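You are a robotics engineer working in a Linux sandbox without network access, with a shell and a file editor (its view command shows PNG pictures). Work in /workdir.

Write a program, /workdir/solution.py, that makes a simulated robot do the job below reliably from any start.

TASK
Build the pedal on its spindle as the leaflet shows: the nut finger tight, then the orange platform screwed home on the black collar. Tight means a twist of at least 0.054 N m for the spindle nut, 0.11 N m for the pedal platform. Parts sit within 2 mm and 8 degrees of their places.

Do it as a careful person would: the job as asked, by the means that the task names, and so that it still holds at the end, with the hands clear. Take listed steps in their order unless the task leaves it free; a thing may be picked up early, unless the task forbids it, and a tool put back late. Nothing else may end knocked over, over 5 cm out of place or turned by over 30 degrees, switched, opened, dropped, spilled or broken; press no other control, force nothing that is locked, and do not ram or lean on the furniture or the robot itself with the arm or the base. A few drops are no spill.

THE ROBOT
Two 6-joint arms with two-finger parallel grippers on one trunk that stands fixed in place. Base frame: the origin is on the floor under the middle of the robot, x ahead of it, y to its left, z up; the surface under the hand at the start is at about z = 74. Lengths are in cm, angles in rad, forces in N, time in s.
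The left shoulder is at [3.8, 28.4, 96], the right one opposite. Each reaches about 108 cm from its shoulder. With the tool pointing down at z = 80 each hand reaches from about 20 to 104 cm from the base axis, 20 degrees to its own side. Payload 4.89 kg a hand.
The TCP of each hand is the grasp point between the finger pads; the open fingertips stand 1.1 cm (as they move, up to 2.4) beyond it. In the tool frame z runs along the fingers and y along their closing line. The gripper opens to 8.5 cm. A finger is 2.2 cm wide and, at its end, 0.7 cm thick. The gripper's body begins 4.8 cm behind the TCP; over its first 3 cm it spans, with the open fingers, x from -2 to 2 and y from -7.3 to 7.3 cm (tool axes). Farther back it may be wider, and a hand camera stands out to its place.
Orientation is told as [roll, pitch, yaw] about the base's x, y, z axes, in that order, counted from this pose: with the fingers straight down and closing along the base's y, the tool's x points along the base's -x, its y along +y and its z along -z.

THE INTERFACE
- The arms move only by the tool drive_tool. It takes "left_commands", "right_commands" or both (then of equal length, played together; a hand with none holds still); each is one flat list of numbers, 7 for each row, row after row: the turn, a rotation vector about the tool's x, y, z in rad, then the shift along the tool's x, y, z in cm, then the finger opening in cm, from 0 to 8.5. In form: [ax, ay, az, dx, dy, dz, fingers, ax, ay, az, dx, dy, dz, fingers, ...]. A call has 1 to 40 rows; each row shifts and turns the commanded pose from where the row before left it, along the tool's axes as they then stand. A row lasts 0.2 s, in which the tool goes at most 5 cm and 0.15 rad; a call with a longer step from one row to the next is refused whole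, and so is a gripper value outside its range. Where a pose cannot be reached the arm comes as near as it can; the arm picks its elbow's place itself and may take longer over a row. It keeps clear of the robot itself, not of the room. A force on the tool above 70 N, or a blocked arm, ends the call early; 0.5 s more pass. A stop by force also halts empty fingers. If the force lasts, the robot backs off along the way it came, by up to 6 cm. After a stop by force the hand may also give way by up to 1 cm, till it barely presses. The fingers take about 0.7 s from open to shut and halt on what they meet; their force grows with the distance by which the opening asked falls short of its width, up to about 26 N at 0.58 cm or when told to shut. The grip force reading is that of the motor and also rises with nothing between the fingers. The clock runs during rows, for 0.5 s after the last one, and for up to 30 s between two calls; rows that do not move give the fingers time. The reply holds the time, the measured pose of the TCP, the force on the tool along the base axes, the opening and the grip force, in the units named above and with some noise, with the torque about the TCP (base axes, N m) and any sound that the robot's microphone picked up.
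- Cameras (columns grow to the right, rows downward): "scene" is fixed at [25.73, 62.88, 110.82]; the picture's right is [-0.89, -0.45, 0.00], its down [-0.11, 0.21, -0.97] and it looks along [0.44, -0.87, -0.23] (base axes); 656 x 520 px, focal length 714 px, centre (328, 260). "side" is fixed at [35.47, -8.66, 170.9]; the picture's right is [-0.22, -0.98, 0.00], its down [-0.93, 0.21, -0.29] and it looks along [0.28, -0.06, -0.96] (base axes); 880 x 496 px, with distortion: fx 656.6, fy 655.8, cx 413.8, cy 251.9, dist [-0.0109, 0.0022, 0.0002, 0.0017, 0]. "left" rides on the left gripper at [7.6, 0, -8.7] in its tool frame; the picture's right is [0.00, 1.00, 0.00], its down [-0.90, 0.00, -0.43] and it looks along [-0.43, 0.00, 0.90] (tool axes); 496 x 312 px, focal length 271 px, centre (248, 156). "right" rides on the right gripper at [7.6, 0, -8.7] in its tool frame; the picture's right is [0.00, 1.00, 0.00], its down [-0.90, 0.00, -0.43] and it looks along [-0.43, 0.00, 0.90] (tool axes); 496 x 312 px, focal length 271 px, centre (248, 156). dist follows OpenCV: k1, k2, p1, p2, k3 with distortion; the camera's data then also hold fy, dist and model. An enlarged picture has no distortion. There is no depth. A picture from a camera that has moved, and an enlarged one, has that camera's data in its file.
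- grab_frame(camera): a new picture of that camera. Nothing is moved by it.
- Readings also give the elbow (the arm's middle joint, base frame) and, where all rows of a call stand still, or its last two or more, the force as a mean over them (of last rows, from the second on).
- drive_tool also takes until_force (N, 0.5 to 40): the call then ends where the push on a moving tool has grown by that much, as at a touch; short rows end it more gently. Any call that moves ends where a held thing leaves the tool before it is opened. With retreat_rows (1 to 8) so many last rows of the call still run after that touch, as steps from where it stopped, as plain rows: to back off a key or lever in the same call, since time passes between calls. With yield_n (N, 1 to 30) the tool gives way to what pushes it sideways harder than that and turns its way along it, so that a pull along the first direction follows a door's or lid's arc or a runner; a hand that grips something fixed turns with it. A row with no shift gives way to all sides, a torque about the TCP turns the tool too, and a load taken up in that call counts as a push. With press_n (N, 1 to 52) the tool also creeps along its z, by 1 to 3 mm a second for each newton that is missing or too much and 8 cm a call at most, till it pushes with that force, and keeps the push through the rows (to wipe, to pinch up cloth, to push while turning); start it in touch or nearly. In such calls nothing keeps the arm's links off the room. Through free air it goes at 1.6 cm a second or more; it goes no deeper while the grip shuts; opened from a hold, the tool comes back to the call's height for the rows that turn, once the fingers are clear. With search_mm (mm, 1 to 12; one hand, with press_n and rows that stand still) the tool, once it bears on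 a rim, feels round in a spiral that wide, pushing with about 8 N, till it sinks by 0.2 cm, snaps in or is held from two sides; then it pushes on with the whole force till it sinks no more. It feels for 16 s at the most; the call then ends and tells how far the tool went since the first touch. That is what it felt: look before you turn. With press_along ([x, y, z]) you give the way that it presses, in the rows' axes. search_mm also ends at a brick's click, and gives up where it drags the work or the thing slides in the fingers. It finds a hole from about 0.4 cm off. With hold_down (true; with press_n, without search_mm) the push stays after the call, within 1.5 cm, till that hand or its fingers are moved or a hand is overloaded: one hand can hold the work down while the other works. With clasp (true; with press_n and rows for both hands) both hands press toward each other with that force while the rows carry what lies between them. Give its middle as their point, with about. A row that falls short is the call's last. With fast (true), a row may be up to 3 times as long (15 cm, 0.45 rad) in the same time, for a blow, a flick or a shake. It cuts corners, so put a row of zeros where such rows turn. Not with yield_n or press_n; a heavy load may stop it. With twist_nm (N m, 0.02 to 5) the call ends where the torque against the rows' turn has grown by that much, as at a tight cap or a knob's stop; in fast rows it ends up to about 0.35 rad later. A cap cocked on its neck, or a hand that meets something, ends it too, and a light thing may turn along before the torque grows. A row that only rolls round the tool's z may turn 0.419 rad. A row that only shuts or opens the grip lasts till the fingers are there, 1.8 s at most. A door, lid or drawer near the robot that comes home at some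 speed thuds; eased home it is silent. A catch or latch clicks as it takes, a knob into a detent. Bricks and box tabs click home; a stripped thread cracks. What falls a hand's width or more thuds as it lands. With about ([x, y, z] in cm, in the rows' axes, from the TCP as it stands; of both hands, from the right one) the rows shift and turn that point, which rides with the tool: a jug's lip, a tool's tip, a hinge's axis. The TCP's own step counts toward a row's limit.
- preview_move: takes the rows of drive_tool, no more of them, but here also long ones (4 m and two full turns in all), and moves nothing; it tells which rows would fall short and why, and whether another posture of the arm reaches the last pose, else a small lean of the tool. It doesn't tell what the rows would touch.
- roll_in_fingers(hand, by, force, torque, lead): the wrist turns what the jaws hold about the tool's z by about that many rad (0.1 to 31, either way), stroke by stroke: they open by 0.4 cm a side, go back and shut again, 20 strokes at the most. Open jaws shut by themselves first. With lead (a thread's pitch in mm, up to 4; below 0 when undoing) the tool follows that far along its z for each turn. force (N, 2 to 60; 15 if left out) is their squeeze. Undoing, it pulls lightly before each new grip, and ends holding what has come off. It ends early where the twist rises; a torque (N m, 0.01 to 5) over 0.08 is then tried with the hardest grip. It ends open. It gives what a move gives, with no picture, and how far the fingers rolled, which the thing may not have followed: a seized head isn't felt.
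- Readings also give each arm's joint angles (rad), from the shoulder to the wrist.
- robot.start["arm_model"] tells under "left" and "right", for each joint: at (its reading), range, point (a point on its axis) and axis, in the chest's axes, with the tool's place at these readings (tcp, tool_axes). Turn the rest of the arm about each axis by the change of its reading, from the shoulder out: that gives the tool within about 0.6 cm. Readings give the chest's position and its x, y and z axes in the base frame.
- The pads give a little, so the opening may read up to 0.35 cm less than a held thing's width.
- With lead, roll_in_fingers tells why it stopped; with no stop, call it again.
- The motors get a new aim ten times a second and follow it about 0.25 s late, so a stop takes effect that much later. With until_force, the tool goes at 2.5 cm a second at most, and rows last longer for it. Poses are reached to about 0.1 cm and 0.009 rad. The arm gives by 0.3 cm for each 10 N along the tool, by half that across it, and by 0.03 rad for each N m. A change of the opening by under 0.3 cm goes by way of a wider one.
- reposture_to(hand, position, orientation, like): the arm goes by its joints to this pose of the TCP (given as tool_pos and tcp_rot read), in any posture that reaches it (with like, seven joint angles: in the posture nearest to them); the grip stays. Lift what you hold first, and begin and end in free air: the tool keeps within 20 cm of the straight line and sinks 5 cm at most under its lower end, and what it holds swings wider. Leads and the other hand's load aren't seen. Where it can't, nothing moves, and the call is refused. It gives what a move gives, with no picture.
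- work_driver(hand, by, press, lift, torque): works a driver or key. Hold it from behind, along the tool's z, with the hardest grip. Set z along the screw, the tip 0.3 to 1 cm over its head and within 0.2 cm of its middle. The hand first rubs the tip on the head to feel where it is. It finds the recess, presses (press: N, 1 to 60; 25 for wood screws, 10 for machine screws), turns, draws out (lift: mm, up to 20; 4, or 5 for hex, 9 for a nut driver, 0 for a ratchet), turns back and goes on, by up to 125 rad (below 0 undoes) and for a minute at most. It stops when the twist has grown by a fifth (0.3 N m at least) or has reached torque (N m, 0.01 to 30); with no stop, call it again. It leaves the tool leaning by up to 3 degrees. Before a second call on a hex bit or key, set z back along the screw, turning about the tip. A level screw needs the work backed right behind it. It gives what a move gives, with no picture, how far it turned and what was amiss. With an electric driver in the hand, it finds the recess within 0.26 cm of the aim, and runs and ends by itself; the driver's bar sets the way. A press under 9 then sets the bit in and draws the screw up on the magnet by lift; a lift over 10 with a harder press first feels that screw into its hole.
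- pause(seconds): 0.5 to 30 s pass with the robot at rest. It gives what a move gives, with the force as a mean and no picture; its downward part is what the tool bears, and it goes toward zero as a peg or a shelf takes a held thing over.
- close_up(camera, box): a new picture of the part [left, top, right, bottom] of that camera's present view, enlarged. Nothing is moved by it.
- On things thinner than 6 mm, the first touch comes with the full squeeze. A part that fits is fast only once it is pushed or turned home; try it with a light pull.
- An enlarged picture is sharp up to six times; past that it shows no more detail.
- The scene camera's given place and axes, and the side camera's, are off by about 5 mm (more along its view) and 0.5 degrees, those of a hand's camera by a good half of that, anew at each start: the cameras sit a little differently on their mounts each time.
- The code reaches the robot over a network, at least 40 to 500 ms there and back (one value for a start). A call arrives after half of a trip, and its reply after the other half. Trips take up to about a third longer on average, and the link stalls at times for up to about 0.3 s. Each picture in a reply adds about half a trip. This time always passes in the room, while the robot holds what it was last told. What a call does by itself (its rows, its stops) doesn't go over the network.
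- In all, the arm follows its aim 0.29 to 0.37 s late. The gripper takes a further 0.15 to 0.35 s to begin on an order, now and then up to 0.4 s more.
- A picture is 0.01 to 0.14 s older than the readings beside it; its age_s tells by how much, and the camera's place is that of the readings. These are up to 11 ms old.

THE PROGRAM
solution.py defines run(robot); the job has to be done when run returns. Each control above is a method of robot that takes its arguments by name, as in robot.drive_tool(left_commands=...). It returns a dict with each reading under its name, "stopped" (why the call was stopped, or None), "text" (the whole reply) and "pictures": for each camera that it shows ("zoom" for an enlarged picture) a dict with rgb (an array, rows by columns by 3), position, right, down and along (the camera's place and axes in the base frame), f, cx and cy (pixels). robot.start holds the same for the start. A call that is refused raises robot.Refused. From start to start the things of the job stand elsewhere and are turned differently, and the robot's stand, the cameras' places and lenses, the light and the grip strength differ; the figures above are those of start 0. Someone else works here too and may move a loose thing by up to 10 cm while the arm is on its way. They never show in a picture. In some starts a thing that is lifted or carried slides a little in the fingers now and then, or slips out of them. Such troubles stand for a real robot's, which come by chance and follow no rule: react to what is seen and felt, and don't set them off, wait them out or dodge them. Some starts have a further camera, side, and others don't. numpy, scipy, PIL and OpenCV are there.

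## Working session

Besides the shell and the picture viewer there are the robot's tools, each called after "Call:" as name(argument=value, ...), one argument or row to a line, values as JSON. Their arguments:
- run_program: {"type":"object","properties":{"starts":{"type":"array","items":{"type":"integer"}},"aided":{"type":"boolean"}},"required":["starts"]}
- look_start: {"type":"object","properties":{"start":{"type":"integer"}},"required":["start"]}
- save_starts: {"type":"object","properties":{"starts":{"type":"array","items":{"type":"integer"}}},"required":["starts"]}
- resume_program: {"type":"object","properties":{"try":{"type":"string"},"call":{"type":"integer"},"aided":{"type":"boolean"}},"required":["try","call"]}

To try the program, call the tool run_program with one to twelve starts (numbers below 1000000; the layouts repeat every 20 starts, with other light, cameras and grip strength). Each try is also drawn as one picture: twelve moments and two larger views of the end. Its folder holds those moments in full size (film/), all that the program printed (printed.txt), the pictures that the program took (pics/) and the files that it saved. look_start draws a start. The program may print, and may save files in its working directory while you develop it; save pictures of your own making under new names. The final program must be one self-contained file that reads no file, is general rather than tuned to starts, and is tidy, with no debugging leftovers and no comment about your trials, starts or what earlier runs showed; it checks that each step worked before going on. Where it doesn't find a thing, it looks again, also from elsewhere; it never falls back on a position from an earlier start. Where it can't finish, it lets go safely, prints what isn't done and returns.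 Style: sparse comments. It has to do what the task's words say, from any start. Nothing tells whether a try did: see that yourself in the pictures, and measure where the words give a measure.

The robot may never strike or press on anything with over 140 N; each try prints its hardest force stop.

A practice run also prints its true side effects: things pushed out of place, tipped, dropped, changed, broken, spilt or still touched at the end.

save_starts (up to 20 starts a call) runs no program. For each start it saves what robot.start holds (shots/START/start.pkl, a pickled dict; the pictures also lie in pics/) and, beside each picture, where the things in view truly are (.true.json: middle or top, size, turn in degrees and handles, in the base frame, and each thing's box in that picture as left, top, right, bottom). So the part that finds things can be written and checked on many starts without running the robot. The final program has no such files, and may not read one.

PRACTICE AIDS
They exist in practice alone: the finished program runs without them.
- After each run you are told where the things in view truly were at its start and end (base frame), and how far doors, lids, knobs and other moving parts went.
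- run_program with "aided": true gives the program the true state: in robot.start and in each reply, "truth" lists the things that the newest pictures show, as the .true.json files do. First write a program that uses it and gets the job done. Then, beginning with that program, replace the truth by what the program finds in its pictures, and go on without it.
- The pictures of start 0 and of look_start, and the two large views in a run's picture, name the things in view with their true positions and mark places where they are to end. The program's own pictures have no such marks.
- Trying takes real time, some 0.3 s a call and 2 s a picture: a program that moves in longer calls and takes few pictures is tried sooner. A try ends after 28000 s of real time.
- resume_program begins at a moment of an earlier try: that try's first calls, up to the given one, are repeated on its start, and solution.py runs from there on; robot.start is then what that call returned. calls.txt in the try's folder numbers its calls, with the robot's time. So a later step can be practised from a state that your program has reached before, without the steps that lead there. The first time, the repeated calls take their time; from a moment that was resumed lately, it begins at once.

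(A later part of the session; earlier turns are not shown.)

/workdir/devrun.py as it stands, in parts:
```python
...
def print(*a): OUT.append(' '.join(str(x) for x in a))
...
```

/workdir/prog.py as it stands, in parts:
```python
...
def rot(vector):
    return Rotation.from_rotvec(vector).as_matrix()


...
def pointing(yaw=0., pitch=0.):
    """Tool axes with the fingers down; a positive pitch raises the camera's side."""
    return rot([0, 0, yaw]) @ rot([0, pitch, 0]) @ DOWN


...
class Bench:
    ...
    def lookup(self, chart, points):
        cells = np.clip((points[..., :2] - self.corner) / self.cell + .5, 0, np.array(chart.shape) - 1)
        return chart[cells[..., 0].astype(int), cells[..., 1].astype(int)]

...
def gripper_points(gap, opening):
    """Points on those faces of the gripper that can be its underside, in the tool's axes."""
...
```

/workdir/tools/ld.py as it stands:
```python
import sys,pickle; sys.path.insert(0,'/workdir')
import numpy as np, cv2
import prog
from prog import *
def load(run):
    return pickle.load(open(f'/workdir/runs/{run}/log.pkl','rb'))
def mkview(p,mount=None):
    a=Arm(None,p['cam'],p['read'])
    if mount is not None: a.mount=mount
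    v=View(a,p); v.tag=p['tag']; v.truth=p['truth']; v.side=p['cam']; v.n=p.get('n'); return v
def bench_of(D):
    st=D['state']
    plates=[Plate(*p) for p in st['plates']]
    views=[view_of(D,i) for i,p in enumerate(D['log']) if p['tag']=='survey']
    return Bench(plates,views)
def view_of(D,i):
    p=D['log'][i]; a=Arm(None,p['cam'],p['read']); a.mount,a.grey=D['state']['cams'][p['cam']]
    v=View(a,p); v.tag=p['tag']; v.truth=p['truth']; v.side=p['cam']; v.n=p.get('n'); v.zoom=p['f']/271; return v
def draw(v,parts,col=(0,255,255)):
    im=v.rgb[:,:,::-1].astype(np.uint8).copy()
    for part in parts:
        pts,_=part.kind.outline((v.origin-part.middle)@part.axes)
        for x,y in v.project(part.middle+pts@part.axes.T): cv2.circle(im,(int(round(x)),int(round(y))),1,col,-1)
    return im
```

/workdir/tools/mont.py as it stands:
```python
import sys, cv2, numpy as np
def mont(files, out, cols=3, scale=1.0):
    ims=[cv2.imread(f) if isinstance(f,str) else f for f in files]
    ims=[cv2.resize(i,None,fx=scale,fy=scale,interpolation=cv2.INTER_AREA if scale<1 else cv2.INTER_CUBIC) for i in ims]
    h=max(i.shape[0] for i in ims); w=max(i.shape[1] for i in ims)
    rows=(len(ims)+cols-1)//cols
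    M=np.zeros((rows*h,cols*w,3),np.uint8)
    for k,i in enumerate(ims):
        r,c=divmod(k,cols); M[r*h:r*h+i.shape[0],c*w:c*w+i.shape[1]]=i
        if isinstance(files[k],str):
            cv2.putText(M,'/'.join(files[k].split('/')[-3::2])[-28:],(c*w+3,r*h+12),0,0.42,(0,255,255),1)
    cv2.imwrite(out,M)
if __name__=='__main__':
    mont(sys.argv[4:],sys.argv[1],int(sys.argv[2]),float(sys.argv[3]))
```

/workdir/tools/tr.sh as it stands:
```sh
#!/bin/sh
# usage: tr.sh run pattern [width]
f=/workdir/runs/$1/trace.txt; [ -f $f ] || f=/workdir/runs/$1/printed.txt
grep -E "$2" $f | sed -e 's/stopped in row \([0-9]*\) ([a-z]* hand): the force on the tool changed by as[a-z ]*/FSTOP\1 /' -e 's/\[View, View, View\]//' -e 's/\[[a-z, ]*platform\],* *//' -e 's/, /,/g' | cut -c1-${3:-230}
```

```bash
cd /workdir; grep -n "PLATES" runs/038_start28/trace.txt; awk '/^n408/,/^n490/' runs/038_start28/trace.txt | cut -c1-260; echo; tools/tr.sh 038_start20 'examine|detect' 250 | sed -n 6,30p
```

```text
258:PLATES [([64.187, 3.033, 74.973], np.float64(0.0007)), ([63.186, 19.016, 74.973], np.float64(-0.0007)), ([64.198, -13.955, 74.973], np.float64(0.0019))]
n408  l.bring_over_spindle() RAISED Mishap injected: the held thing left the tool
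n410 t700  l.recover() -> None | at [64.18, 3.0, 95.39] d[-0.07, -0.02, -0.14] F[0.6, -0.3, 0.2] Tz0.02 gap1.0/0.1
n414 t705  l.inspect(sleeve, 8.300) -> None | at [53.95, -2.45, 95.55] d[-0.04, 0.06, -0.01] F[0.4, -0.6, 0.3] Tz-0.03 gap8.54/0.1 pic100
n423 t715   detect([sleeve, bearing, nut], [View, View, View]) -> [<sleeve [59.48, 12.52, 74.58] tilt90 yaw29 m0.60 e2.5>] cpu6
n432 t731   l.examine(<sleeve [59.48, 12.52, 74.58] tilt90 yaw29 m0.60 e2.5>) -> <sleeve [59.45, 12.54, 74.58] tilt90 yaw30 m0.63 e3.9> | at [56.99, 9.3, 91.06] d[-0.0, -0.07, 0.03] F[-0.1, -0.8, 0.0] Tz-0.01 gap8.54/0.2 pic106 TRUE sleeve [59.5, 12.5, 74.5] y
n433 t731   l.nudge(<sleeve [59.45, 12.54, 74.58] tilt90 yaw30 m0.63 e3.9>, [49.98, 21.38, 76.78], yp(1.99,-0.75), [2.12, -2.12, 0.0])
n436 t745   nudge -> None | at [52.06, 19.17, 76.8] d[-0.04, -0.09, 0.02] F[-0.3, -0.1, 1.0] Tz-0.02 gap0.0/32.0
n436  l.fetch(sleeve, [sleeve, bearing, nut]) RAISED Mishap the sleeve had to be pushed into the open
n438 t748  l.recover() -> None | at [51.69, 16.76, 79.09] d[-0.12, 0.04, -0.05] F[-0.2, 0.4, 0.0] Tz0.02 gap1.0/0.0
n447 t760   detect([sleeve, bearing, nut], [View, View, View]) -> [<bearing [65.41, 18.07, 75.12] tilt0 yaw0 m0.70 e7.3>, <sleeve [59.46, 12.53, 74.58] tilt90 yaw29 m0.59 e3.4>] cpu5
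n456 t774   l.examine(<sleeve [59.46, 12.53, 74.58] tilt90 yaw29 m0.59 e3.4>) -> <sleeve [59.45, 12.53, 74.58] tilt90 yaw30 m0.61 e3.7> | at [56.87, 9.49, 91.09] d[-0.08, 0.06, 0.05] F[0.5, -0.1, 0.1] Tz0.0 gap8.56/0.0 pic112 TRUE sleeve [59.5, 12.5, 74.5] y-6
n457 t774   l.nudge(<sleeve [59.45, 12.53, 74.58] tilt90 yaw30 m0.61 e3.7>, [49.98, 21.38, 76.78], yp(1.99,-0.75), [2.12, -2.12, 0.0])
n460 t788   nudge -> None | at [52.2, 19.33, 76.74] d[0.1, 0.07, -0.04] F[0.6, -0.4, 0.7] Tz0.01 gap0.01/30.6
n460  l.fetch(sleeve, [sleeve, bearing, nut]) RAISED Mishap the sleeve had to be pushed into the open
n462 t791  l.recover() -> None | at [51.89, 16.74, 79.07] d[0.02, 0.02, -0.07] F[0.0, 0.1, 0.1] Tz-0.04 gap1.0/0.1
n471 t803   detect([sleeve, bearing, nut], [View, View, View]) -> [<bearing [65.44, 18.05, 75.12] tilt0 yaw0 m0.69 e7.2>, <sleeve [59.49, 12.51, 74.58] tilt90 yaw29 m0.58 e3.3>] cpu6
n480 t818   l.examine(<sleeve [59.49, 12.51, 74.58] tilt90 yaw29 m0.58 e3.3>) -> <sleeve [59.47, 12.53, 74.58] tilt90 yaw30 m0.64 e3.9> | at [56.96, 9.34, 90.98] d[-0.03, -0.03, -0.03] F[-0.9, 0.1, -1.0] Tz0.0 gap8.51/0.0 pic118 TRUE sleeve [59.5, 12.5, 74.5] 
n481 t818   l.nudge(<sleeve [59.47, 12.53, 74.58] tilt90 yaw30 m0.64 e3.9>, [50.0, 21.38, 76.78], yp(1.99,-0.75), [2.12, -2.12, 0.0])
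n484 t832   nudge -> None | at [52.22, 19.35, 76.83] d[0.09, 0.09, 0.05] F[0.6, 0.8, 0.8] Tz0.01 gap0.0/30.8
n484  l.fetch(sleeve, [sleeve, bearing, nut]) RAISED Mishap the sleeve had to be pushed into the open
n486 t835  l.recover() -> None | at [51.86, 16.81, 79.42] d[-0.02, 0.07, 0.18] F[0.3, 0.6, -0.6] Tz0.0 gap1.0/0.1
n495 t847   detect([sleeve, bearing, nut], [View, View, View]) -> [<bearing [65.42, 18.06, 75.12] tilt0 yaw0 m0.70 e7.3>, <sleeve [59.47, 12.53, 74.58] tilt90 yaw29 m0.58 e3.3>] cpu5
n504 t862   l.examine(<sleeve [59.47, 12.53, 74.58] tilt90 yaw29 m0.58 e3.3>) -> <sleeve [59.46, 12.53, 74.58] tilt90 yaw30 m0.61 e3.7> | at [56.87, 9.39, 90.96] d[-0.08, -0.01, -0.04] F[0.7, 0.4, -0.3] Tz-0.02 gap8.47/0.0 pic124 TRUE sleeve [59.5, 12.5, 74.5]
n505 t862   l.nudge(<sleeve [59.46, 12.53, 74.58] tilt90 yaw30 m0.61 e3.7>, [49.99, 21.38, 76.78], yp(1.99,-0.75), [2.12, -2.12, 0.0])
n508 t876   nudge -> None | at [52.14, 19.26, 76.72] d[0.03, -0.0, -0.06] F[0.0, -0.1, -0.4] Tz-0.01 gap0.0/26.5
n508  l.fetch(sleeve, [sleeve, bearing, nut]) RAISED Mishap the sleeve had to be pushed into the open
n510 t879  l.recover() -> None | at [51.9, 16.84, 79.14] d[0.02, 0.09, -0.02] F[0.7, -0.3, -0.2] Tz0.01 gap1.01/0.0
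n519 t891   detect([sleeve, bearing, nut], [View, View, View]) -> [<bearing [65.41, 18.05, 75.12] tilt0 yaw0 m0.69 e7.1>, <sleeve [59.48, 12.52, 74.58] tilt90 yaw30 m0.58 e3.2>] cpu6
n528 t906   l.examine(<sleeve [59.48, 12.52, 74.58] tilt90 yaw30 m0.58 e3.2>) -> <sleeve [59.46, 12.54, 74.58] tilt90 yaw30 m0.63 e3.9> | at [57.01, 9.37, 91.02] d[0.01, -0.02, -0.0] F[0.5, -0.1, 0.1] Tz0.0 gap8.54/0.1 pic130 TRUE sleeve [59.5, 12.5, 74.5] y-6
n529 t906   l.nudge(<sleeve [59.46, 12.54, 74.58] tilt90 yaw30 m0.63 e3.9>, [49.99, 21.39, 76.78], yp(1.99,-0.75), [2.12, -2.12, 0.0])
n532 t920   nudge -> None | at [52.05, 19.21, 76.88] d[-0.06, -0.05, 0.1] F[0.7, 0.4, -0.3] Tz-0.01 gap0.0/34.3
n532  l.fetch(sleeve, [sleeve, bearing, nut]) RAISED Mishap the sleeve had to be pushed into the open
n534 t924  l.recover() -> None | at [51.91, 16.75, 79.07] d[0.03, 0.03, -0.07] F[-0.2, -0.1, 0.3] Tz0.0 gap0.99/0.0
n543 t936   detect([sleeve, bearing, nut], [View, View, View]) -> [<bearing [65.39, 18.06, 75.12] tilt0 yaw0 m0.69 e7.2>, <sleeve [59.45, 12.54, 74.58] tilt90 yaw30 m0.59 e3.3>] cpu6
n552 t951   l.examine(<sleeve [59.45, 12.54, 74.58] tilt90 yaw30 m0.59 e3.3>) -> <sleeve [59.46, 12.53, 74.58] tilt90 yaw30 m0.62 e3.8> | at [56.92, 9.32, 91.16] d[-0.04, -0.06, 0.1] F[-0.3, 0.0, 0.4] Tz-0.01 gap8.52/0.0 pic136 TRUE sleeve [59.5, 12.5, 74.5] y
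n553 t951   l.nudge(<sleeve [59.46, 12.53, 74.58] tilt90 yaw30 m0.62 e3.8>, [50.0, 21.38, 76.78], yp(1.99,-0.75), [2.12, -2.12, 0.0])
n557 t966   nudge -> None | at [52.47, 19.2, 76.64] d[0.35, -0.06, -0.14] F[0.0, 0.2, 0.2] Tz-0.02 gap0.01/34.8
n557  l.fetch(sleeve, [sleeve, bearing, nut]) RAISED Mishap the sleeve had to be pushed into the open
n559 t970  l.recover() -> None | at [52.03, 16.6, 79.03] d[0.11, -0.08, -0.1] F[-0.1, -1.0, 0.9] Tz0.0 gap1.0/0.1
n568 t982   detect([sleeve, bearing, nut], [View, View, View]) -> [<bearing [65.43, 18.07, 75.12] tilt0 yaw0 m0.71 e7.5>, <sleeve [59.48, 12.53, 74.58] tilt90 yaw29 m0.59 e3.3>] cpu6
n577 t997   l.examine(<sleeve [59.48, 12.53, 74.58] tilt90 yaw29 m0.59 e3.3>) -> <sleeve [59.46, 12.52, 74.58] tilt90 yaw30 m0.64 e3.9> | at [57.1, 9.4, 91.08] d[0.07, -0.01, 0.04] F[0.6, 0.2, -1.0] Tz-0.04 gap8.49/0.0 pic142 TRUE sleeve [59.5, 12.5, 74.5] y-6
n578 t997   l.nudge(<sleeve [59.46, 12.52, 74.58] tilt90 yaw30 m0.64 e3.9>, [49.99, 21.37, 76.78], yp(1.99,-0.75), [2.12, -2.12, 0.0])
n581 t1010   nudge -> None | at [52.1, 19.22, 76.7] d[-0.01, -0.03, -0.08] F[0.4, -0.4, -0.6] Tz0.01 gap0.01/34.6
n581  l.fetch(sleeve, [sleeve, bearing, nut]) RAISED Mishap the sleeve had to be pushed into the open
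n583 t1014  l.recover() -> None | at [51.97, 16.73, 79.03] d[0.07, 0.02, -0.1] F[0.5, -0.7, -0.3] Tz-0.01 gap0.97/0.0
n592 t1026   detect([sleeve, bearing, nut], [View, View, View]) -> [<bearing [65.43, 18.08, 75.12] tilt0 yaw0 m0.69 e7.2>, <sleeve [59.49, 12.55, 74.58] tilt90 yaw30 m0.59 e3.4>] cpu6
n601 t1041   l.examine(<sleeve [59.49, 12.55, 74.58] tilt90 yaw30 m0.59 e3.4>) -> <sleeve [59.47, 12.53, 74.58] tilt90 yaw30 m0.64 e4.0> | at [57.04, 9.45, 91.03] d[0.02, 0.02, 0.0] F[0.4, -0.7, -0.2] Tz0.04 gap8.47/0.1 pic148 TRUE sleeve [59.5, 12.5, 74.5] y-
n602 t1041   l.nudge(<sleeve [59.47, 12.53, 74.58] tilt90 yaw30 m0.64 e4.0>, [50.0, 21.37, 76.78], yp(1.99,-0.75), [2.12, -2.12, 0.0])
n605 t1055   nudge -> None | at [52.02, 19.12, 76.76] d[-0.11, -0.13, -0.02] F[-0.2, -1.0, 0.6] Tz0.01 gap0.02/34.6
n605  l.fetch(sleeve, [sleeve, bearing, nut]) RAISED Mishap the sleeve had to be pushed into the open
n607 t1058  l.recover() -> None | at [51.75, 16.66, 79.17] d[-0.09, -0.03, 0.0] F[0.7, 1.1, -0.6] Tz0.02 gap1.0/0.1
n616 t1070   detect([sleeve, bearing, nut], [View, View, View]) -> [<bearing [65.39, 18.07, 75.12] tilt0 yaw0 m0.70 e7.2>, <sleeve [59.46, 12.53, 74.58] tilt90 yaw30 m0.60 e3.4>] cpu7
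n625 t1087   l.examine(<sleeve [59.46, 12.53, 74.58] tilt90 yaw30 m0.60 e3.4>) -> <sleeve [59.46, 12.53, 74.58] tilt90 yaw30 m0.63 e3.9> | at [56.87, 9.45, 91.06] d[-0.08, 0.03, 0.03] F[0.0, 0.9, 1.2] Tz0.0 gap8.52/0.1 pic154 TRUE sleeve [59.5, 12.5, 74.5] y-6
n626 t1087   l.nudge(<sleeve [59.46, 12.53, 74.58] tilt90 yaw30 m0.63 e3.9>, [49.99, 21.38, 76.78], yp(1.99,-0.75), [2.12, -2.12, 0.0])
n629 t1101   nudge -> None | at [52.21, 19.25, 76.75] d[0.1, -0.01, -0.03] F[-1.0, -0.6, 1.1] Tz0.02 gap0.0/34.5
n629  l.fetch(sleeve, [sleeve, bearing, nut]) RAISED Mishap the sleeve had to be pushed into the open
n631 t1104  l.recover() -> None | at [51.86, 16.67, 79.15] d[-0.0, -0.03, -0.01] F[-0.1, -0.4, 0.0] Tz0.08 gap0.99/0.1
n640 t1116   detect([sleeve, bearing, nut], [View, View, View]) -> [<bearing [65.39, 18.05, 75.12] tilt0 yaw0 m0.71 e7.4>, <sleeve [59.45, 12.53, 74.58] tilt90 yaw30 m0.57 e3.2>] cpu7
n649 t1132   l.examine(<sleeve [59.45, 12.53, 74.58] tilt90 yaw30 m0.57 e3.2>) -> <sleeve [59.49, 12.53, 74.58] tilt90 yaw30 m0.61 e3.7> | at [56.85, 9.44, 90.95] d[-0.09, 0.03, -0.05] F[0.4, 0.3, 0.2] Tz0.02 gap8.49/0.0 pic160 TRUE sleeve [59.5, 12.5, 74.5] y
n650 t1132   l.nudge(<sleeve [59.49, 12.53, 74.58] tilt90 yaw30 m0.61 e3.7>, [50.02, 21.38, 76.78], yp(1.99,-0.75), [2.12, -2.12, 0.0])
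n653 t1146   nudge -> None | at [52.13, 19.28, 76.8] d[-0.01, 0.03, 0.02] F[0.1, -0.6, 0.7] Tz0.02 gap0.0/30.3
n653  l.fetch(sleeve, [sleeve, bearing, nut]) RAISED Mishap the sleeve had to be pushed into the open
n655 t1150  l.recover() -> None | at [51.85, 16.63, 79.11] d[-0.03, -0.05, -0.04] F[0.0, 0.1, -0.5] Tz0.01 gap0.98/0.1
n664 t1162   detect([sleeve, bearing, nut], [View, View, View]) -> [<bearing [65.41, 18.05, 75.12] tilt0 yaw0 m0.70 e7.3>, <sleeve [59.47, 12.53, 74.58] tilt90 yaw30 m0.58 e3.3>] cpu6
n673 t1177   l.examine(<sleeve [59.47, 12.53, 74.58] tilt90 yaw30 m0.58 e3.3>) -> <sleeve [59.46, 12.53, 74.58] tilt90 yaw30 m0.61 e3.8> | at [56.88, 9.32, 91.18] d[-0.08, -0.06, 0.11] F[-0.3, -0.1, 0.1] Tz0.0 gap8.5/0.1 pic166 TRUE sleeve [59.5, 12.5, 74.5] y
n674 t1177   l.nudge(<sleeve [59.46, 12.53, 74.58] tilt90 yaw30 m0.61 e3.8>, [49.99, 21.38, 76.78], yp(1.99,-0.75), [2.12, -2.12, 0.0])
n677 t1191   nudge -> None | at [52.12, 19.37, 76.73] d[0.01, 0.11, -0.05] F[0.0, 0.0, 0.1] Tz-0.01 gap0.0/34.4
n677  l.fetch(sleeve, [sleeve, bearing, nut]) RAISED Mishap the sleeve had to be pushed into the open
n679 t1194  l.recover() -> None | at [51.77, 16.77, 79.19] d[-0.07, 0.04, 0.02] F[-0.5, 0.4, 0.2] Tz-0.01 gap0.99/0.0
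n679 l.put_on(sleeve, [sleeve, bearing, nut], [63.19, 19.02, 74.97]) RAISED GiveUp the sleeve had to be pushed into the open
n680 t1200 r.put_on(sleeve, [sleeve, bearing, nut], [64.19, 3.03, 74.97])
n690 t1212   detect([sleeve, bearing, nut], [View, View, View]) -> [<sleeve [59.46, 12.53, 74.58] tilt90 yaw30 m0.58 e2.4>] cpu7
n699 t1229   r.examine(<sleeve [59.46, 12.53, 74.58] tilt90 yaw30 m0.58 e2.4>) -> <sleeve [59.44, 12.56, 74.58] tilt90 yaw30 m0.62 e3.8> | at [57.04, 15.68, 91.05] d[0.04, 0.01, 0.02] F[0.0, 0.2, 0.8] Tz0.01 gap8.5/0.0 pic172 TRUE sleeve [59.5, 12.5, 74.5] y-6
n700 t1229   r.nudge(<sleeve [59.44, 12.56, 74.58] tilt90 yaw30 m0.62 e3.8>, [49.97, 21.41, 76.78], yp(1.99,-0.75), [2.12, -2.12, 0.0])
n703 t1245   nudge -> None | at [52.13, 19.37, 76.95] d[0.04, 0.08, 0.17] F[-0.1, 0.4, -0.7] Tz-0.02 gap0.0/34.6
n703  r.fetch(sleeve, [sleeve, bearing, nut]) RAISED Mishap the sleeve had to be pushed into the open
n705 t1249  r.recover() -> None | at [51.98, 16.83, 79.14] d[0.09, 0.06, -0.02] F[0.2, -0.2, -0.2] Tz0.0 gap1.02/0.0
n714 t1261   detect([sleeve, bearing, nut], [View, View, View]) -> [<bearing [65.4, 18.09, 75.12] tilt0 yaw0 m0.67 e6.9>, <sleeve [59.46, 12.54, 74.58] tilt90 yaw30 m0.58 e3.3>] cpu6
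n723 t1276   r.examine(<sleeve [59.46, 12.54, 74.58] tilt90 yaw30 m0.58 e3.3>) -> <sleeve [59.47, 12.57, 74.58] tilt90 yaw30 m0.60 e3.7> | at [57.08, 9.27, 91.03] d[0.07, -0.1, 0.0] F[-0.4, -1.0, -0.1] Tz-0.03 gap8.48/0.0 pic178 TRUE sleeve [59.5, 12.5, 74.5] 
n724 t1276   r.nudge(<sleeve [59.47, 12.57, 74.58] tilt90 yaw30 m0.60 e3.7>, [50.01, 21.42, 76.78], yp(1.99,-0.75), [2.12, -2.12, 0.0])
n727 t1290   nudge -> None | at [52.18, 19.33, 76.79] d[0.05, 0.04, 0.01] F[0.4, 0.1, -0.1] Tz0.0 gap0.02/34.4
n727  r.fetch(sleeve, [sleeve, bearing, nut]) RAISED Mishap the sleeve had to be pushed into the open
n729 t1293  r.recover() -> None | at [51.85, 16.85, 79.2] d[-0.03, 0.08, 0.03] F[0.6, -0.2, -1.5] Tz-0.02 gap1.02/0.1
n738 t1305   detect([sleeve, bearing, nut], [View, View, View]) -> [<bearing [65.38, 18.06, 75.12] tilt0 yaw0 m0.70 e7.3>, <sleeve [59.45, 12.52, 74.58] tilt90 yaw30 m0.59 e3.3>] cpu7
n747 t1321   r.examine(<sleeve [59.45, 12.52, 74.58] tilt90 yaw30 m0.59 e3.3>) -> <sleeve [59.45, 12.55, 74.58] tilt90 yaw30 m0.63 e3.9> | at [56.99, 9.43, 91.07] d[0.01, 0.02, 0.03] F[1.2, 0.2, 0.5] Tz-0.01 gap8.51/0.1 pic184 TRUE sleeve [59.5, 12.5, 74.5] y-
n748 t1321   r.nudge(<sleeve [59.45, 12.55, 74.58] tilt90 yaw30 m0.63 e3.9>, [49.98, 21.4, 76.78], yp(1.99,-0.75), [2.12, -2.12, 0.0])
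n751 t1335   nudge -> None | at [52.17, 19.16, 76.84] d[0.07, -0.12, 0.06] F[0.4, 0.1, -0.2] Tz0.01 gap0.0/32.6
n751  r.fetch(sleeve, [sleeve, bearing, nut]) RAISED Mishap the sleeve had to be pushed into the open
n753 t1338  r.recover() -> None | at [51.74, 16.68, 79.3] d[-0.08, -0.03, 0.09] F[0.3, 0.3, 0.7] Tz-0.03 gap1.0/0.0
n762 t1350   detect([sleeve, bearing, nut], [View, View, View]) -> [<bearing [65.39, 18.08, 75.12] tilt0 yaw0 m0.70 e7.3>, <sleeve [59.46, 12.54, 74.58] tilt90 yaw30 m0.60 e3.4>] cpu6
n771 t1366   r.examine(<sleeve [59.46, 12.54, 74.58] tilt90 yaw30 m0.60 e3.4>) -> <sleeve [59.45, 12.55, 74.58] tilt90 yaw30 m0.62 e3.8> | at [57.07, 9.39, 90.96] d[0.06, -0.02, -0.04] F[0.5, 0.2, -0.5] Tz0.01 gap8.48/0.0 pic190 TRUE sleeve [59.5, 12.5, 74.5] 
n772 t1366   r.nudge(<sleeve [59.45, 12.55, 74.58] tilt90 yaw30 m0.62 e3.8>, [49.98, 21.4, 76.78], yp(1.99,-0.75), [2.12, -2.12, 0.0])
n775 t1380   nudge -> None | at [52.08, 19.22, 76.74] d[-0.02, -0.06, -0.04] F[0.5, -0.1, 0.2] Tz0.0 gap0.0/27.3
n775  r.fetch(sleeve, [sleeve, bearing, nut]) RAISED Mishap the sleeve had to be pushed into the open
n777 t1383  r.recover() -> None | at [51.92, 16.65, 79.17] d[0.04, -0.05, 0.0] F[0.4, -0.1, -0.2] Tz-0.01 gap0.98/0.1
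n786 t1395   detect([sleeve, bearing, nut], [View, View, View]) -> [<bearing [65.4, 18.08, 75.12] tilt0 yaw0 m0.69 e7.0>, <sleeve [59.46, 12.53, 74.58] tilt90 yaw30 m0.59 e3.4>, <bearing [71.97, 1.28, 75.61] tilt51 yaw-0 m0.58 e2.8>] cpu7
n795 t1411   r.examine(<sleeve [59.46, 12.53, 74.58] tilt90 yaw30 m0.59 e3.4>) -> <sleeve [59.45, 12.54, 74.58] tilt90 yaw30 m0.62 e3.8> | at [56.95, 9.42, 90.97] d[-0.02, 0.01, -0.04] F[-0.2, -0.4, 0.0] Tz0.03 gap8.54/0.1 pic196 TRUE sleeve [59.5, 12.5, 74.5]
n796 t1411   r.nudge(<sleeve [59.45, 12.54, 74.58] tilt90 yaw30 m0.62 e3.8>, [49.98, 21.39, 76.78], yp(1.99,-0.75), [2.12, -2.12, 0.0])
n799 t1425   nudge -> None | at [52.11, 19.32, 76.85] d[0.0, 0.05, 0.07] F[-0.4, 0.1, 0.4] Tz-0.02 gap0.0/31.5
n799  r.fetch(sleeve, [sleeve, bearing, nut]) RAISED Mishap the sleeve had to be pushed into the open
n801 t1428  r.recover() -> None | at [51.82, 16.72, 79.2] d[-0.03, 0.0, 0.03] F[0.7, 0.7, 0.1] Tz0.01 gap1.0/0.0
n810 t1440   detect([sleeve, bearing, nut], [View, View, View]) -> [<bearing [65.39, 18.09, 75.12] tilt0 yaw0 m0.70 e7.3>, <sleeve [59.45, 12.53, 74.58] tilt90 yaw30 m0.61 e3.5>] cpu5
n819 t1454   r.examine(<sleeve [59.45, 12.53, 74.58] tilt90 yaw30 m0.61 e3.5>) -> <sleeve [59.44, 12.55, 74.58] tilt90 yaw30 m0.63 e3.9> | at [56.84, 9.43, 91.0] d[-0.09, 0.02, -0.02] F[-0.3, 0.0, 0.7] Tz0.03 gap8.49/0.1 pic202 TRUE sleeve [59.5, 12.5, 74.5] y
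n820 t1454   r.nudge(<sleeve [59.44, 12.55, 74.58] tilt90 yaw30 m0.63 e3.9>, [49.97, 21.4, 76.78], yp(1.99,-0.75), [2.12, -2.12, 0.0])
n823 t1468   nudge -> None | at [52.03, 19.44, 76.77] d[-0.06, 0.16, -0.01] F[-0.9, 0.2, 0.2] Tz-0.01 gap0.0/34.3
n823  r.fetch(sleeve, [sleeve, bearing, nut]) RAISED Mishap the sleeve had to be pushed into the open
n825 t1472  r.recover() -> None | at [51.81, 16.8, 79.11] d[-0.03, 0.05, -0.04] F[0.0, 0.2, 0.5] Tz0.0 gap0.99/0.1
n834 t1484   detect([sleeve, bearing, nut], [View, View, View]) -> [<bearing [65.37, 18.09, 75.12] tilt0 yaw0 m0.67 e6.9>, <sleeve [59.43, 12.56, 74.58] tilt90 yaw30 m0.57 e3.2>] cpu4
n843 t1498   r.examine(<sleeve [59.43, 12.56, 74.58] tilt90 yaw30 m0.57 e3.2>) -> <sleeve [59.44, 12.53, 74.58] tilt90 yaw30 m0.63 e3.9> | at [56.96, 9.42, 91.08] d[0.0, -0.01, 0.04] F[0.3, 1.0, -0.8] Tz0.01 gap8.53/0.1 pic208 TRUE sleeve [59.5, 12.5, 74.5] y-
n844 t1498   r.nudge(<sleeve [59.44, 12.53, 74.58] tilt90 yaw30 m0.63 e3.9>, [49.97, 21.38, 76.78], yp(1.99,-0.75), [2.12, -2.12, 0.0])
n847 t1511   nudge -> None | at [52.04, 19.22, 76.63] d[-0.05, -0.03, -0.15] F[0.1, 0.4, -0.6] Tz0.02 gap0.0/34.7
n847  r.fetch(sleeve, [sleeve, bearing, nut]) RAISED Mishap the sleeve had to be pushed into the open
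n849 t1514  r.recover() -> None | at [51.9, 16.72, 79.02] d[0.04, 0.01, -0.1] F[-0.2, -0.2, 0.1] Tz0.0 gap1.0/0.0
n858 t1526   detect([sleeve, bearing, nut], [View, View, View]) -> [<bearing [65.4, 18.09, 75.12] tilt0 yaw0 m0.66 e6.7>, <sleeve [59.44, 12.54, 74.58] tilt90 yaw30 m0.57 e3.2>] cpu5
n867 t1541   r.examine(<sleeve [59.44, 12.54, 74.58] tilt90 yaw30 m0.57 e3.2>) -> <sleeve [59.46, 12.55, 74.58] tilt90 yaw30 m0.63 e3.9> | at [56.94, 9.43, 90.86] d[-0.02, 0.01, -0.11] F[0.3, 0.6, -0.7] Tz0.01 gap8.51/0.1 pic214 TRUE sleeve [59.5, 12.5, 74.5] 
n868 t1541   r.nudge(<sleeve [59.46, 12.55, 74.58] tilt90 yaw30 m0.63 e3.9>, [49.99, 21.4, 76.78], yp(1.99,-0.75), [2.12, -2.12, 0.0])
n871 t1554   nudge -> None | at [52.06, 19.22, 76.77] d[-0.05, -0.06, -0.01] F[0.5, -0.3, -0.1] Tz0.0 gap0.0/23.7
n871  r.fetch(sleeve, [sleeve, bearing, nut]) RAISED Mishap the sleeve had to be pushed into the open
n873 t1558  r.recover() -> None | at [51.74, 16.66, 79.14] d[-0.09, -0.05, -0.02] F[0.1, -0.7, -0.1] Tz0.01 gap0.99/0.1
n882 t1569   detect([sleeve, bearing, nut], [View, View, View]) -> [<bearing [65.38, 18.08, 75.12] tilt0 yaw0 m0.69 e7.1>, <sleeve [59.45, 12.53, 74.58] tilt90 yaw30 m0.59 e3.4>] cpu5
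n891 t1584   r.examine(<sleeve [59.45, 12.53, 74.58] tilt90 yaw30 m0.59 e3.4>) -> <sleeve [59.46, 12.53, 74.58] tilt90 yaw30 m0.61 e3.8> | at [56.98, 9.39, 90.96] d[0.01, -0.01, -0.04] F[0.4, -0.9, -0.2] Tz-0.04 gap8.52/0.1 pic220 TRUE sleeve [59.5, 12.5, 74.5
n892 t1584   r.nudge(<sleeve [59.46, 12.53, 74.58] tilt90 yaw30 m0.61 e3.8>, [49.99, 21.38, 76.78], yp(1.99,-0.75), [2.12, -2.12, 0.0])
n895 t1598   nudge -> None | at [52.15, 19.34, 76.83] d[0.04, 0.08, 0.05] F[0.6, -0.3, 0.5] Tz0.01 gap0.02/32.0
n895  r.fetch(sleeve, [sleeve, bearing, nut]) RAISED Mishap the sleeve had to be pushed into the open
n897 t1601  r.recover() -> None | at [51.9, 16.88, 79.23] d[0.02, 0.12, 0.04] F[-0.3, 0.4, 1.1] Tz0.01 gap1.03/0.1
n906 t1613   detect([sleeve, bearing, nut], [View, View, View]) -> [<bearing [65.4, 18.08, 75.12] tilt0 yaw0 m0.68 e7.0>, <sleeve [59.46, 12.53, 74.58] tilt90 yaw30 m0.60 e3.4>] cpu5
n915 t1627   r.examine(<sleeve [59.46, 12.53, 74.58] tilt90 yaw30 m0.60 e3.4>) -> <sleeve [59.44, 12.57, 74.58] tilt90 yaw30 m0.63 e3.9> | at [57.02, 9.39, 91.04] d[0.03, -0.01, 0.01] F[0.2, 0.0, 0.1] Tz0.0 gap8.5/0.0 pic226 TRUE sleeve [59.5, 12.5, 74.5] y-60
n916 t1627   r.nudge(<sleeve [59.44, 12.57, 74.58] tilt90 yaw30 m0.63 e3.9>, [49.97, 21.42, 76.78], yp(1.99,-0.75), [2.12, -2.12, 0.0])
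n919 t1641   nudge -> None | at [52.1, 19.41, 76.95] d[0.01, 0.12, 0.17] F[-0.3, 0.3, 0.8] Tz-0.03 gap0.01/34.9
n919  r.fetch(sleeve, [sleeve, bearing, nut]) RAISED Mishap the sleeve had to be pushed into the open
n921 t1644  r.recover() -> None | at [51.73, 16.82, 79.23] d[-0.08, 0.06, 0.05] F[-1.0, -0.3, -0.2] Tz0.01 gap1.0/0.1
n930 t1656   detect([sleeve, bearing, nut], [View, View, View]) -> [<bearing [65.4, 18.09, 75.12] tilt0 yaw0 m0.67 e6.7>, <sleeve [59.44, 12.55, 74.58] tilt90 yaw29 m0.59 e3.4>] cpu5
n939 t1670   r.examine(<sleeve [59.44, 12.55, 74.58] tilt90 yaw29 m0.59 e3.4>) -> <sleeve [59.47, 12.58, 74.58] tilt90 yaw30 m0.62 e3.8> | at [57.02, 9.36, 90.97] d[0.04, -0.05, -0.04] F[-0.1, -0.5, -0.7] Tz-0.03 gap8.52/0.0 pic232 TRUE sleeve [59.5, 12.5, 74.
n940 t1670   r.nudge(<sleeve [59.47, 12.58, 74.58] tilt90 yaw30 m0.62 e3.8>, [50.0, 21.42, 76.78], yp(1.99,-0.75), [2.12, -2.12, 0.0])
n943 t1684   nudge -> None | at [52.23, 19.37, 76.79] d[0.11, 0.07, 0.01] F[-0.3, 0.3, -1.3] Tz-0.01 gap0.01/34.7
n943  r.fetch(sleeve, [sleeve, bearing, nut]) RAISED Mishap the sleeve had to be pushed into the open
n945 t1687  r.recover() -> None | at [52.02, 16.79, 79.09] d[0.1, 0.03, -0.05] F[-0.1, 0.2, 0.4] Tz0.0 gap1.0/0.0
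n954 t1699   detect([sleeve, bearing, nut], [View, View, View]) -> [<bearing [65.39, 18.08, 75.12] tilt0 yaw0 m0.68 e6.9>, <sleeve [59.46, 12.53, 74.58] tilt90 yaw30 m0.60 e3.4>] cpu7
n963 t1716   r.examine(<sleeve [59.46, 12.53, 74.58] tilt90 yaw30 m0.60 e3.4>) -> <sleeve [59.46, 12.55, 74.58] tilt90 yaw30 m0.63 e3.9> | at [56.94, 9.39, 90.99] d[-0.03, -0.01, -0.02] F[-0.2, 0.1, -0.5] Tz0.01 gap8.51/0.0 pic238 TRUE sleeve [59.5, 12.5, 74.5
n964 t1716   r.nudge(<sleeve [59.46, 12.55, 74.58] tilt90 yaw30 m0.63 e3.9>, [49.99, 21.4, 76.78], yp(1.99,-0.75), [2.12, -2.12, 0.0])
n967 t1730   nudge -> None | at [52.12, 19.33, 76.82] d[0.01, 0.05, 0.04] F[-0.1, 0.6, 0.8] Tz0.0 gap0.0/34.3
n967  r.fetch(sleeve, [sleeve, bearing, nut]) RAISED Mishap the sleeve had to be pushed into the open
n969 t1733  r.recover() -> None | at [51.98, 16.62, 79.06] d[0.08, -0.08, -0.07] F[0.2, -0.2, -0.1] Tz-0.01 gap1.0/0.1
n969 r.put_on(sleeve, [sleeve, bearing, nut], [64.19, 3.03, 74.97]) RAISED GiveUp the sleeve had to be pushed into the open
n971 t1736 r.recover() -> None | at [51.64, 14.17, 81.51] d[-0.01, 0.02, -0.01] F[-0.3, 0.1, -0.1] Tz-0.01 gap1.88/0.1
n972 t1742 release_collar() -> None
n974 t1745 l.recover() -> None | at [46.13, 35.1, 107.33] d[-0.01, 0.09, -0.02] F[-0.3, -0.4, -0.5] Tz0.01 gap1.88/0.0
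PLATES [([64.187, 3.033, 74.973], np.float64(0.0007)), ([63.186, 19.016, 74.973], np.float64(-0.0007)), ([64.198, -13.955, 74.973], np.float64(0.0019))]
END clock 1746.6 calls 975 pics 239

n101 t165   l.examine(<seal [66.8,-5.75,74.19] tilt0 yaw0 m0.54 e5.5>) -> <seal [66.81,-5.78,74.19] tilt0 yaw0 m0.58 e6.3> | at [64.34,-2.63,90.98] d[0.01,-0.0,0.03] F[0.0,0.2,-0.4] Tz-0.02 gap8.55/0.1 pic32 TRUE seal [66.8,-5.8,74.2] y-90 t0
n131 t215   detect([collar,bearing,sleeve,nut],) -> [<collar [72.92,1.53,76.89] tilt0 yaw0 m0.52 e7.0>,<bearing [66.91,0.99,75.04] tilt0 yaw0 m0.60 e5.7>,<bearing [73.01,5.16,75.28] tilt34 yaw-150 m0.57 e5.4>,<sleeve [68.17,4.01,77.09] tilt0 yaw0 m0.
n140 t230   l.examine(<collar [72.92,1.53,76.89] tilt0 yaw0 m0.52 e7.0>) -> <collar [72.92,1.53,76.89] tilt0 yaw0 m0.47 e5.7> | at [70.48,-1.62,92.58] d[0.03,-0.01,0.0] F[-0.5,-0.5,0.0] Tz0.02 gap8.5/0.1 pic41 TRUE collar [72.9,1.5,76.9] y-95 t0
n169 t274   detect([collar,bearing,sleeve,nut],) -> [<collar [79.71,-9.16,75.07] tilt90 yaw-45 m0.52 e4.7>,<bearing [66.95,1.09,75.04] tilt0 yaw0 m0.53 e2.7>] cpu13
n178 t296   l.examine(<collar [79.71,-9.16,75.07] tilt90 yaw-45 m0.52 e4.7>) -> <collar [79.74,-9.16,75.07] tilt90 yaw-45 m0.50 e4.4> | at [77.26,-6.0,90.88] d[0.02,0.03,-0.04] F[-0.1,0.3,0.6] Tz0.03 gap8.52/0.2 pic50 TRUE collar [79.7,-9.2,75.1] y45
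n187 t308   detect([collar,bearing,sleeve,nut],) -> [<bearing [66.9,0.99,75.04] tilt0 yaw0 m0.57 e3.0>] cpu6
n196 t323   l.examine(<collar [79.74,-9.16,75.07] tilt90 yaw-45 m0.50 e4.4>) -> <collar [79.73,-9.16,75.07] tilt90 yaw-44 m0.50 e4.5> | at [77.24,-6.01,90.97] d[-0.02,0.02,0.02] F[-0.3,0.5,-0.4] Tz0.01 gap8.5/0.0 pic56 TRUE collar [79.7,-9.2,75.1] y4
n205 t334   detect([collar,bearing,sleeve,nut],) -> [<collar [79.72,-9.15,75.07] tilt90 yaw-44 m0.55 e5.0>] cpu8
n214 t352   detect([collar,bearing,sleeve,nut],) -> [<bearing [66.93,0.99,75.04] tilt0 yaw0 m0.56 e5.0>,<bearing [73.04,5.17,75.04] tilt0 yaw0 m0.51 e4.4>,<sleeve [68.17,4.01,77.09] tilt0 yaw0 m0.62 e4.1>]
n223 t363   detect([collar,bearing,sleeve,nut],) -> [<bearing [64.75,-29.12,75.04] tilt0 yaw0 m0.53 e4.6>] cpu4
n232 t378   detect([collar,bearing,sleeve,nut],) -> [<bearing [73.03,5.16,75.04] tilt0 yaw0 m0.62 e6.2>,<collar [79.74,-9.18,75.07] tilt90 yaw-44 m0.53 e5.3>,<bearing [66.91,0.96,75.04] tilt0 yaw0 m0.66 e4.8>,<sleeve [68.18,4.01,77.09] tilt0 yaw0 m0.
n243 t389   detect([collar,bearing,sleeve,nut],[View]) -> [<bearing [90.05,-34.63,75.01] tilt73 yaw-118 m0.55 e5.3>,<bearing [93.32,-36.38,74.38] tilt70 yaw-113 m0.62 e4.2>,<bearing [85.12,-33.77,74.63] tilt90 yaw54 m0.51 e3.8>,<nut [64.7,-29.09,75.1
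n252 t401   detect([collar,bearing,sleeve,nut],) -> [] cpu5
n261 t416   detect([collar,bearing,sleeve,nut],) -> [] cpu5
n270 t431   detect([collar,bearing,sleeve,nut],) -> [] cpu5
n279 t446   detect([collar,bearing,sleeve,nut],) -> [<bearing [66.93,0.97,75.04] tilt0 yaw0 m0.57 e5.6>,<bearing [73.06,5.16,75.04] tilt0 yaw0 m0.48 e4.0>,<sleeve [68.18,4.01,77.09] tilt0 yaw0 m0.62 e3.8>] cpu6
n288 t462   detect([collar,bearing,sleeve,nut],) -> [<bearing [73.04,5.15,75.04] tilt0 yaw0 m0.60 e6.0>,<sleeve [68.2,4.0,77.09] tilt0 yaw0 m0.71 e3.4>] cpu11
n298 t486   detect([collar,bearing,sleeve,nut],) -> [<collar [79.7,-9.14,75.07] tilt90 yaw-45 m0.58 e5.7>,<bearing [66.86,0.98,75.04] tilt0 yaw0 m0.67 e3.9>] cpu12
n307 t507   r.examine(<collar [79.7,-9.14,75.07] tilt90 yaw-45 m0.58 e5.7>) -> <collar [79.73,-9.15,75.07] tilt90 yaw-45 m0.54 e5.0> | at [77.34,-5.98,90.94] d[0.08,0.02,0.0] F[-0.5,-0.7,0.0] Tz-0.01 gap8.52/0.2 pic90 TRUE collar [79.7,-9.2,75.1] y45
n316 t518   detect([collar,bearing,sleeve,nut],) -> [<bearing [66.89,0.99,75.04] tilt0 yaw0 m0.67 e3.8>] cpu7
n325 t534   r.examine(<collar [79.73,-9.15,75.07] tilt90 yaw-45 m0.54 e5.0>) -> <collar [79.73,-9.15,75.07] tilt90 yaw-45 m0.47 e4.1> | at [77.13,-6.12,90.89] d[-0.08,-0.07,-0.03] F[-0.3,0.4,-0.4] Tz0.02 gap8.52/0.0 pic96 TRUE collar [79.7,-9.2,75.1]
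n334 t545   detect([collar,bearing,sleeve,nut],) -> [<collar [79.71,-9.16,75.07] tilt90 yaw-44 m0.58 e5.6>] cpu9
n343 t564   detect([collar,bearing,sleeve,nut],) -> [<bearing [66.9,1.01,75.04] tilt0 yaw0 m0.69 e6.8>,<bearing [73.02,5.18,75.04] tilt0 yaw0 m0.61 e6.0>,<sleeve [68.15,4.01,77.09] tilt0 yaw0 m0.66 e4.5>]
n352 t576   detect([collar,bearing,sleeve,nut],) -> [<bearing [64.77,-29.11,75.04] tilt0 yaw0 m0.49 e4.1>]
n361 t589   detect([collar,bearing,sleeve,nut],) -> [<bearing [73.06,5.15,75.04] tilt0 yaw0 m0.71 e7.4>,<collar [79.76,-9.14,75.07] tilt90 yaw-44 m0.57 e6.0>,<bearing [66.94,0.97,75.04] tilt0 yaw0 m0.74 e5.6>,<sleeve [68.21,3.99,77.09] tilt0 yaw0 m0.
```

```bash
cd /workdir; cat tools/pics.py; cat tools/t_nudge.py; ls runs/038_start28 runs/038_start28/film
```

```text
# usage: pics.py run out cols scale [tagfilter|a:b]
import sys; sys.path.insert(0,'/workdir/tools')
import pickle,cv2
from mont import mont
D=pickle.load(open(f'/workdir/runs/{sys.argv[1]}/log.pkl','rb'))['log']
sel=sys.argv[5] if len(sys.argv)>5 else ''
I=list(enumerate(D))
if ':' in sel: a,b=sel.split(':'); I=I[int(a or 0):int(b) if b else None]
elif sel: I=[(i,p) for i,p in I if any(w in p['tag'] for w in sel.split(','))]
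ims=[]
for i,p in I:
    im=p['rgb'][:,:,::-1].copy()
    if im.shape[1]!=496: im=cv2.resize(im,None,fx=312/im.shape[0],fy=312/im.shape[0],interpolation=cv2.INTER_AREA)
    cv2.putText(im,f"{i} {p['cam']} {p['tag']} n{p['n']}",(3,16),0,.55,(0,255,255),1); ims.append(im)
mont(ims,sys.argv[2],int(sys.argv[3]),float(sys.argv[4]))
import sys,time; sys.path.insert(0,'/workdir/tools')
from ld import *
from devrun import fmt
from multiprocessing import Pool
D=load('033_start13'); b=bench_of(D)
b.fitted=[Part(s.kind,b.spindle(s.seat+s.kind.half),np.eye(3)) for s in STACK[:4]]
def one(a):
    ki,xy,tilt,yaw=a; kind=KINDS[ki]
    axes=rot(UP*yaw)@rot([0,tilt,0]); p=Part(kind,b.spindle(0)+[*xy,0],axes)
    p.middle[2]+=b.floor_under(p)-p.points()[:,2].min(); b.loose=[p]
    R=Relief(b,p.middle,p); t=time.process_time()
    g=next(mounting_grasps(p,b,R),None) or next(shifting_grasps(p,b,R),None)
    s=f'{kind.name} {np.round(xy,1)} t{tilt:.1f} y{yaw:.1f} allows{b.allows(p)} '
    if g: return s+'grasp'
    n=next(nudges(p,b,R),None)
    return s+(f'nudge {fmt(n[1])} roll{np.arcsin(n[1][2,1]):.1f} shift{n[2].round(1)}' if n else 'NONE')+f' {time.process_time()-t:.0f}s'
jobs=[(ki,(KINDS[ki].radius+1.52)*heading(a)[:2],0,0) for ki in (0,1,2,3,4) for a in (3.1,2.2,1.5,.7,0)]
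jobs+=[(ki,(KINDS[ki].radius+1.52)*heading(a)[:2],np.pi/2,a+np.pi/2) for ki in (1,2,3) for a in (3.1,1.5,0)]
jobs+=[(3,(8.4,1.7),np.pi/2,0),(2,(9.83,-.3),np.pi/2,1.6),(2,(9.8,-.3),0,0),(2,(9.8,5),0,0),(2,(9.0,-10),0,0),(3,(7,0),np.pi/2,0),(3,(7,0),np.pi/2,1.6),(3,(9.9,0),np.pi/2,1.6),(1,(7,0),np.pi/2,0)]
if __name__=='__main__':
    for o in Pool(2).map(one,jobs): print(o)
runs/038_start28:
calls.txt
film
film.png
log.pkl
pics
printed.txt
solution.py
trace.txt

runs/038_start28/film:
00_0s.png
01_50s.png
02_107s.png
03_179s.png
04_261s.png
05_413s.png
06_572s.png
07_832s.png
08_975s.png
09_1209s.png
10_1418s.png
11_1747s.png
```

```bash
cd /workdir; cat > /tmp/t1.py <<'E'
import sys,time; sys.path.insert(0,'/workdir/tools')
from ld import *
for pitch in (0,-.3,.3,-.6,.6):
  for roll in (0,.3,.6):
    axes=pointing(0,pitch)@rot([roll,0,0]); g=gripper_points(0,0); z=(g@axes.T)[:,2]
    low=g[z<z.min()+1.1]; print(pitch,roll,'lowest tool z',g[z.argmin()].round(1),'min tool z among low',low[:,2].min().round(1))
D=load('038_start20'); b=bench_of(D)
for y in (-18,-12,-9,-3,3):
    print(y,[round(float(b.lookup(b.clutter,np.array([x,y,0.]))),1) for x in range(76,92)])
E
python /tmp/t1.py; python tools/pics.py 038_start20 view/a.png 3 1 45:51
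```

```text
0 0 lowest tool z [-1.1  0.   2.4] min tool z among low 1.5
0 0.3 lowest tool z [-1.1  0.7  2.4] min tool z among low 1.2
0 0.6 lowest tool z [-1.1  0.7  2.4] min tool z among low 0.8
-0.3 0 lowest tool z [1.1 0.  2.4] min tool z among low 1.5
-0.3 0.3 lowest tool z [1.1 0.7 2.4] min tool z among low 1.0
-0.3 0.6 lowest tool z [1.1 0.7 2.4] min tool z among low -0.8
0.3 0 lowest tool z [-1.1  0.   2.4] min tool z among low 1.5
0.3 0.3 lowest tool z [-1.1  0.7  2.4] min tool z among low 1.0
0.3 0.6 lowest tool z [-1.1  0.7  2.4] min tool z among low -0.8
-0.6 0 lowest tool z [1.1 0.  2.4] min tool z among low 1.2
-0.6 0.3 lowest tool z [1.1 0.7 2.4] min tool z among low 1.0
-0.6 0.6 lowest tool z [1.1 0.7 2.4] min tool z among low -8.4
0.6 0 lowest tool z [-1.1  0.   2.4] min tool z among low 1.2
0.6 0.3 lowest tool z [-1.1  0.7  2.4] min tool z among low 1.0
0.6 0.6 lowest tool z [-1.1  0.7  2.4] min tool z among low -3.2
-18 [0.0, 0.0, 0.0, 0.0, 0.0, 0.0, 1.5, 3.6, 5.7, 7.8, 9.9, 12.0, 14.1, 16.2, 18.3, 20.4]
-12 [0.0, 0.0, 0.0, 0.0, 0.0, 0.0, 2.6, 4.7, 6.8, 8.9, 11.0, 13.1, 15.2, 17.3, 19.4, 21.5]
-9 [0.0, 0.0, 0.0, 0.0, 0.0, 1.5, 3.6, 5.6, 7.7, 9.8, 11.9, 14.0, 16.1, 18.2, 20.3, 22.4]
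-3 [0.0, 0.0, 0.0, 0.0, 0.0, 2.6, 4.7, 6.8, 8.9, 11.0, 13.1, 15.2, 17.3, 19.4, 21.5, 23.6]
3 [0.0, 0.0, 0.0, 0.0, 2.0, 3.8, 5.9, 8.0, 10.1, 12.2, 14.3, 16.4, 16.8, 17.0, 17.3, 17.4]
```

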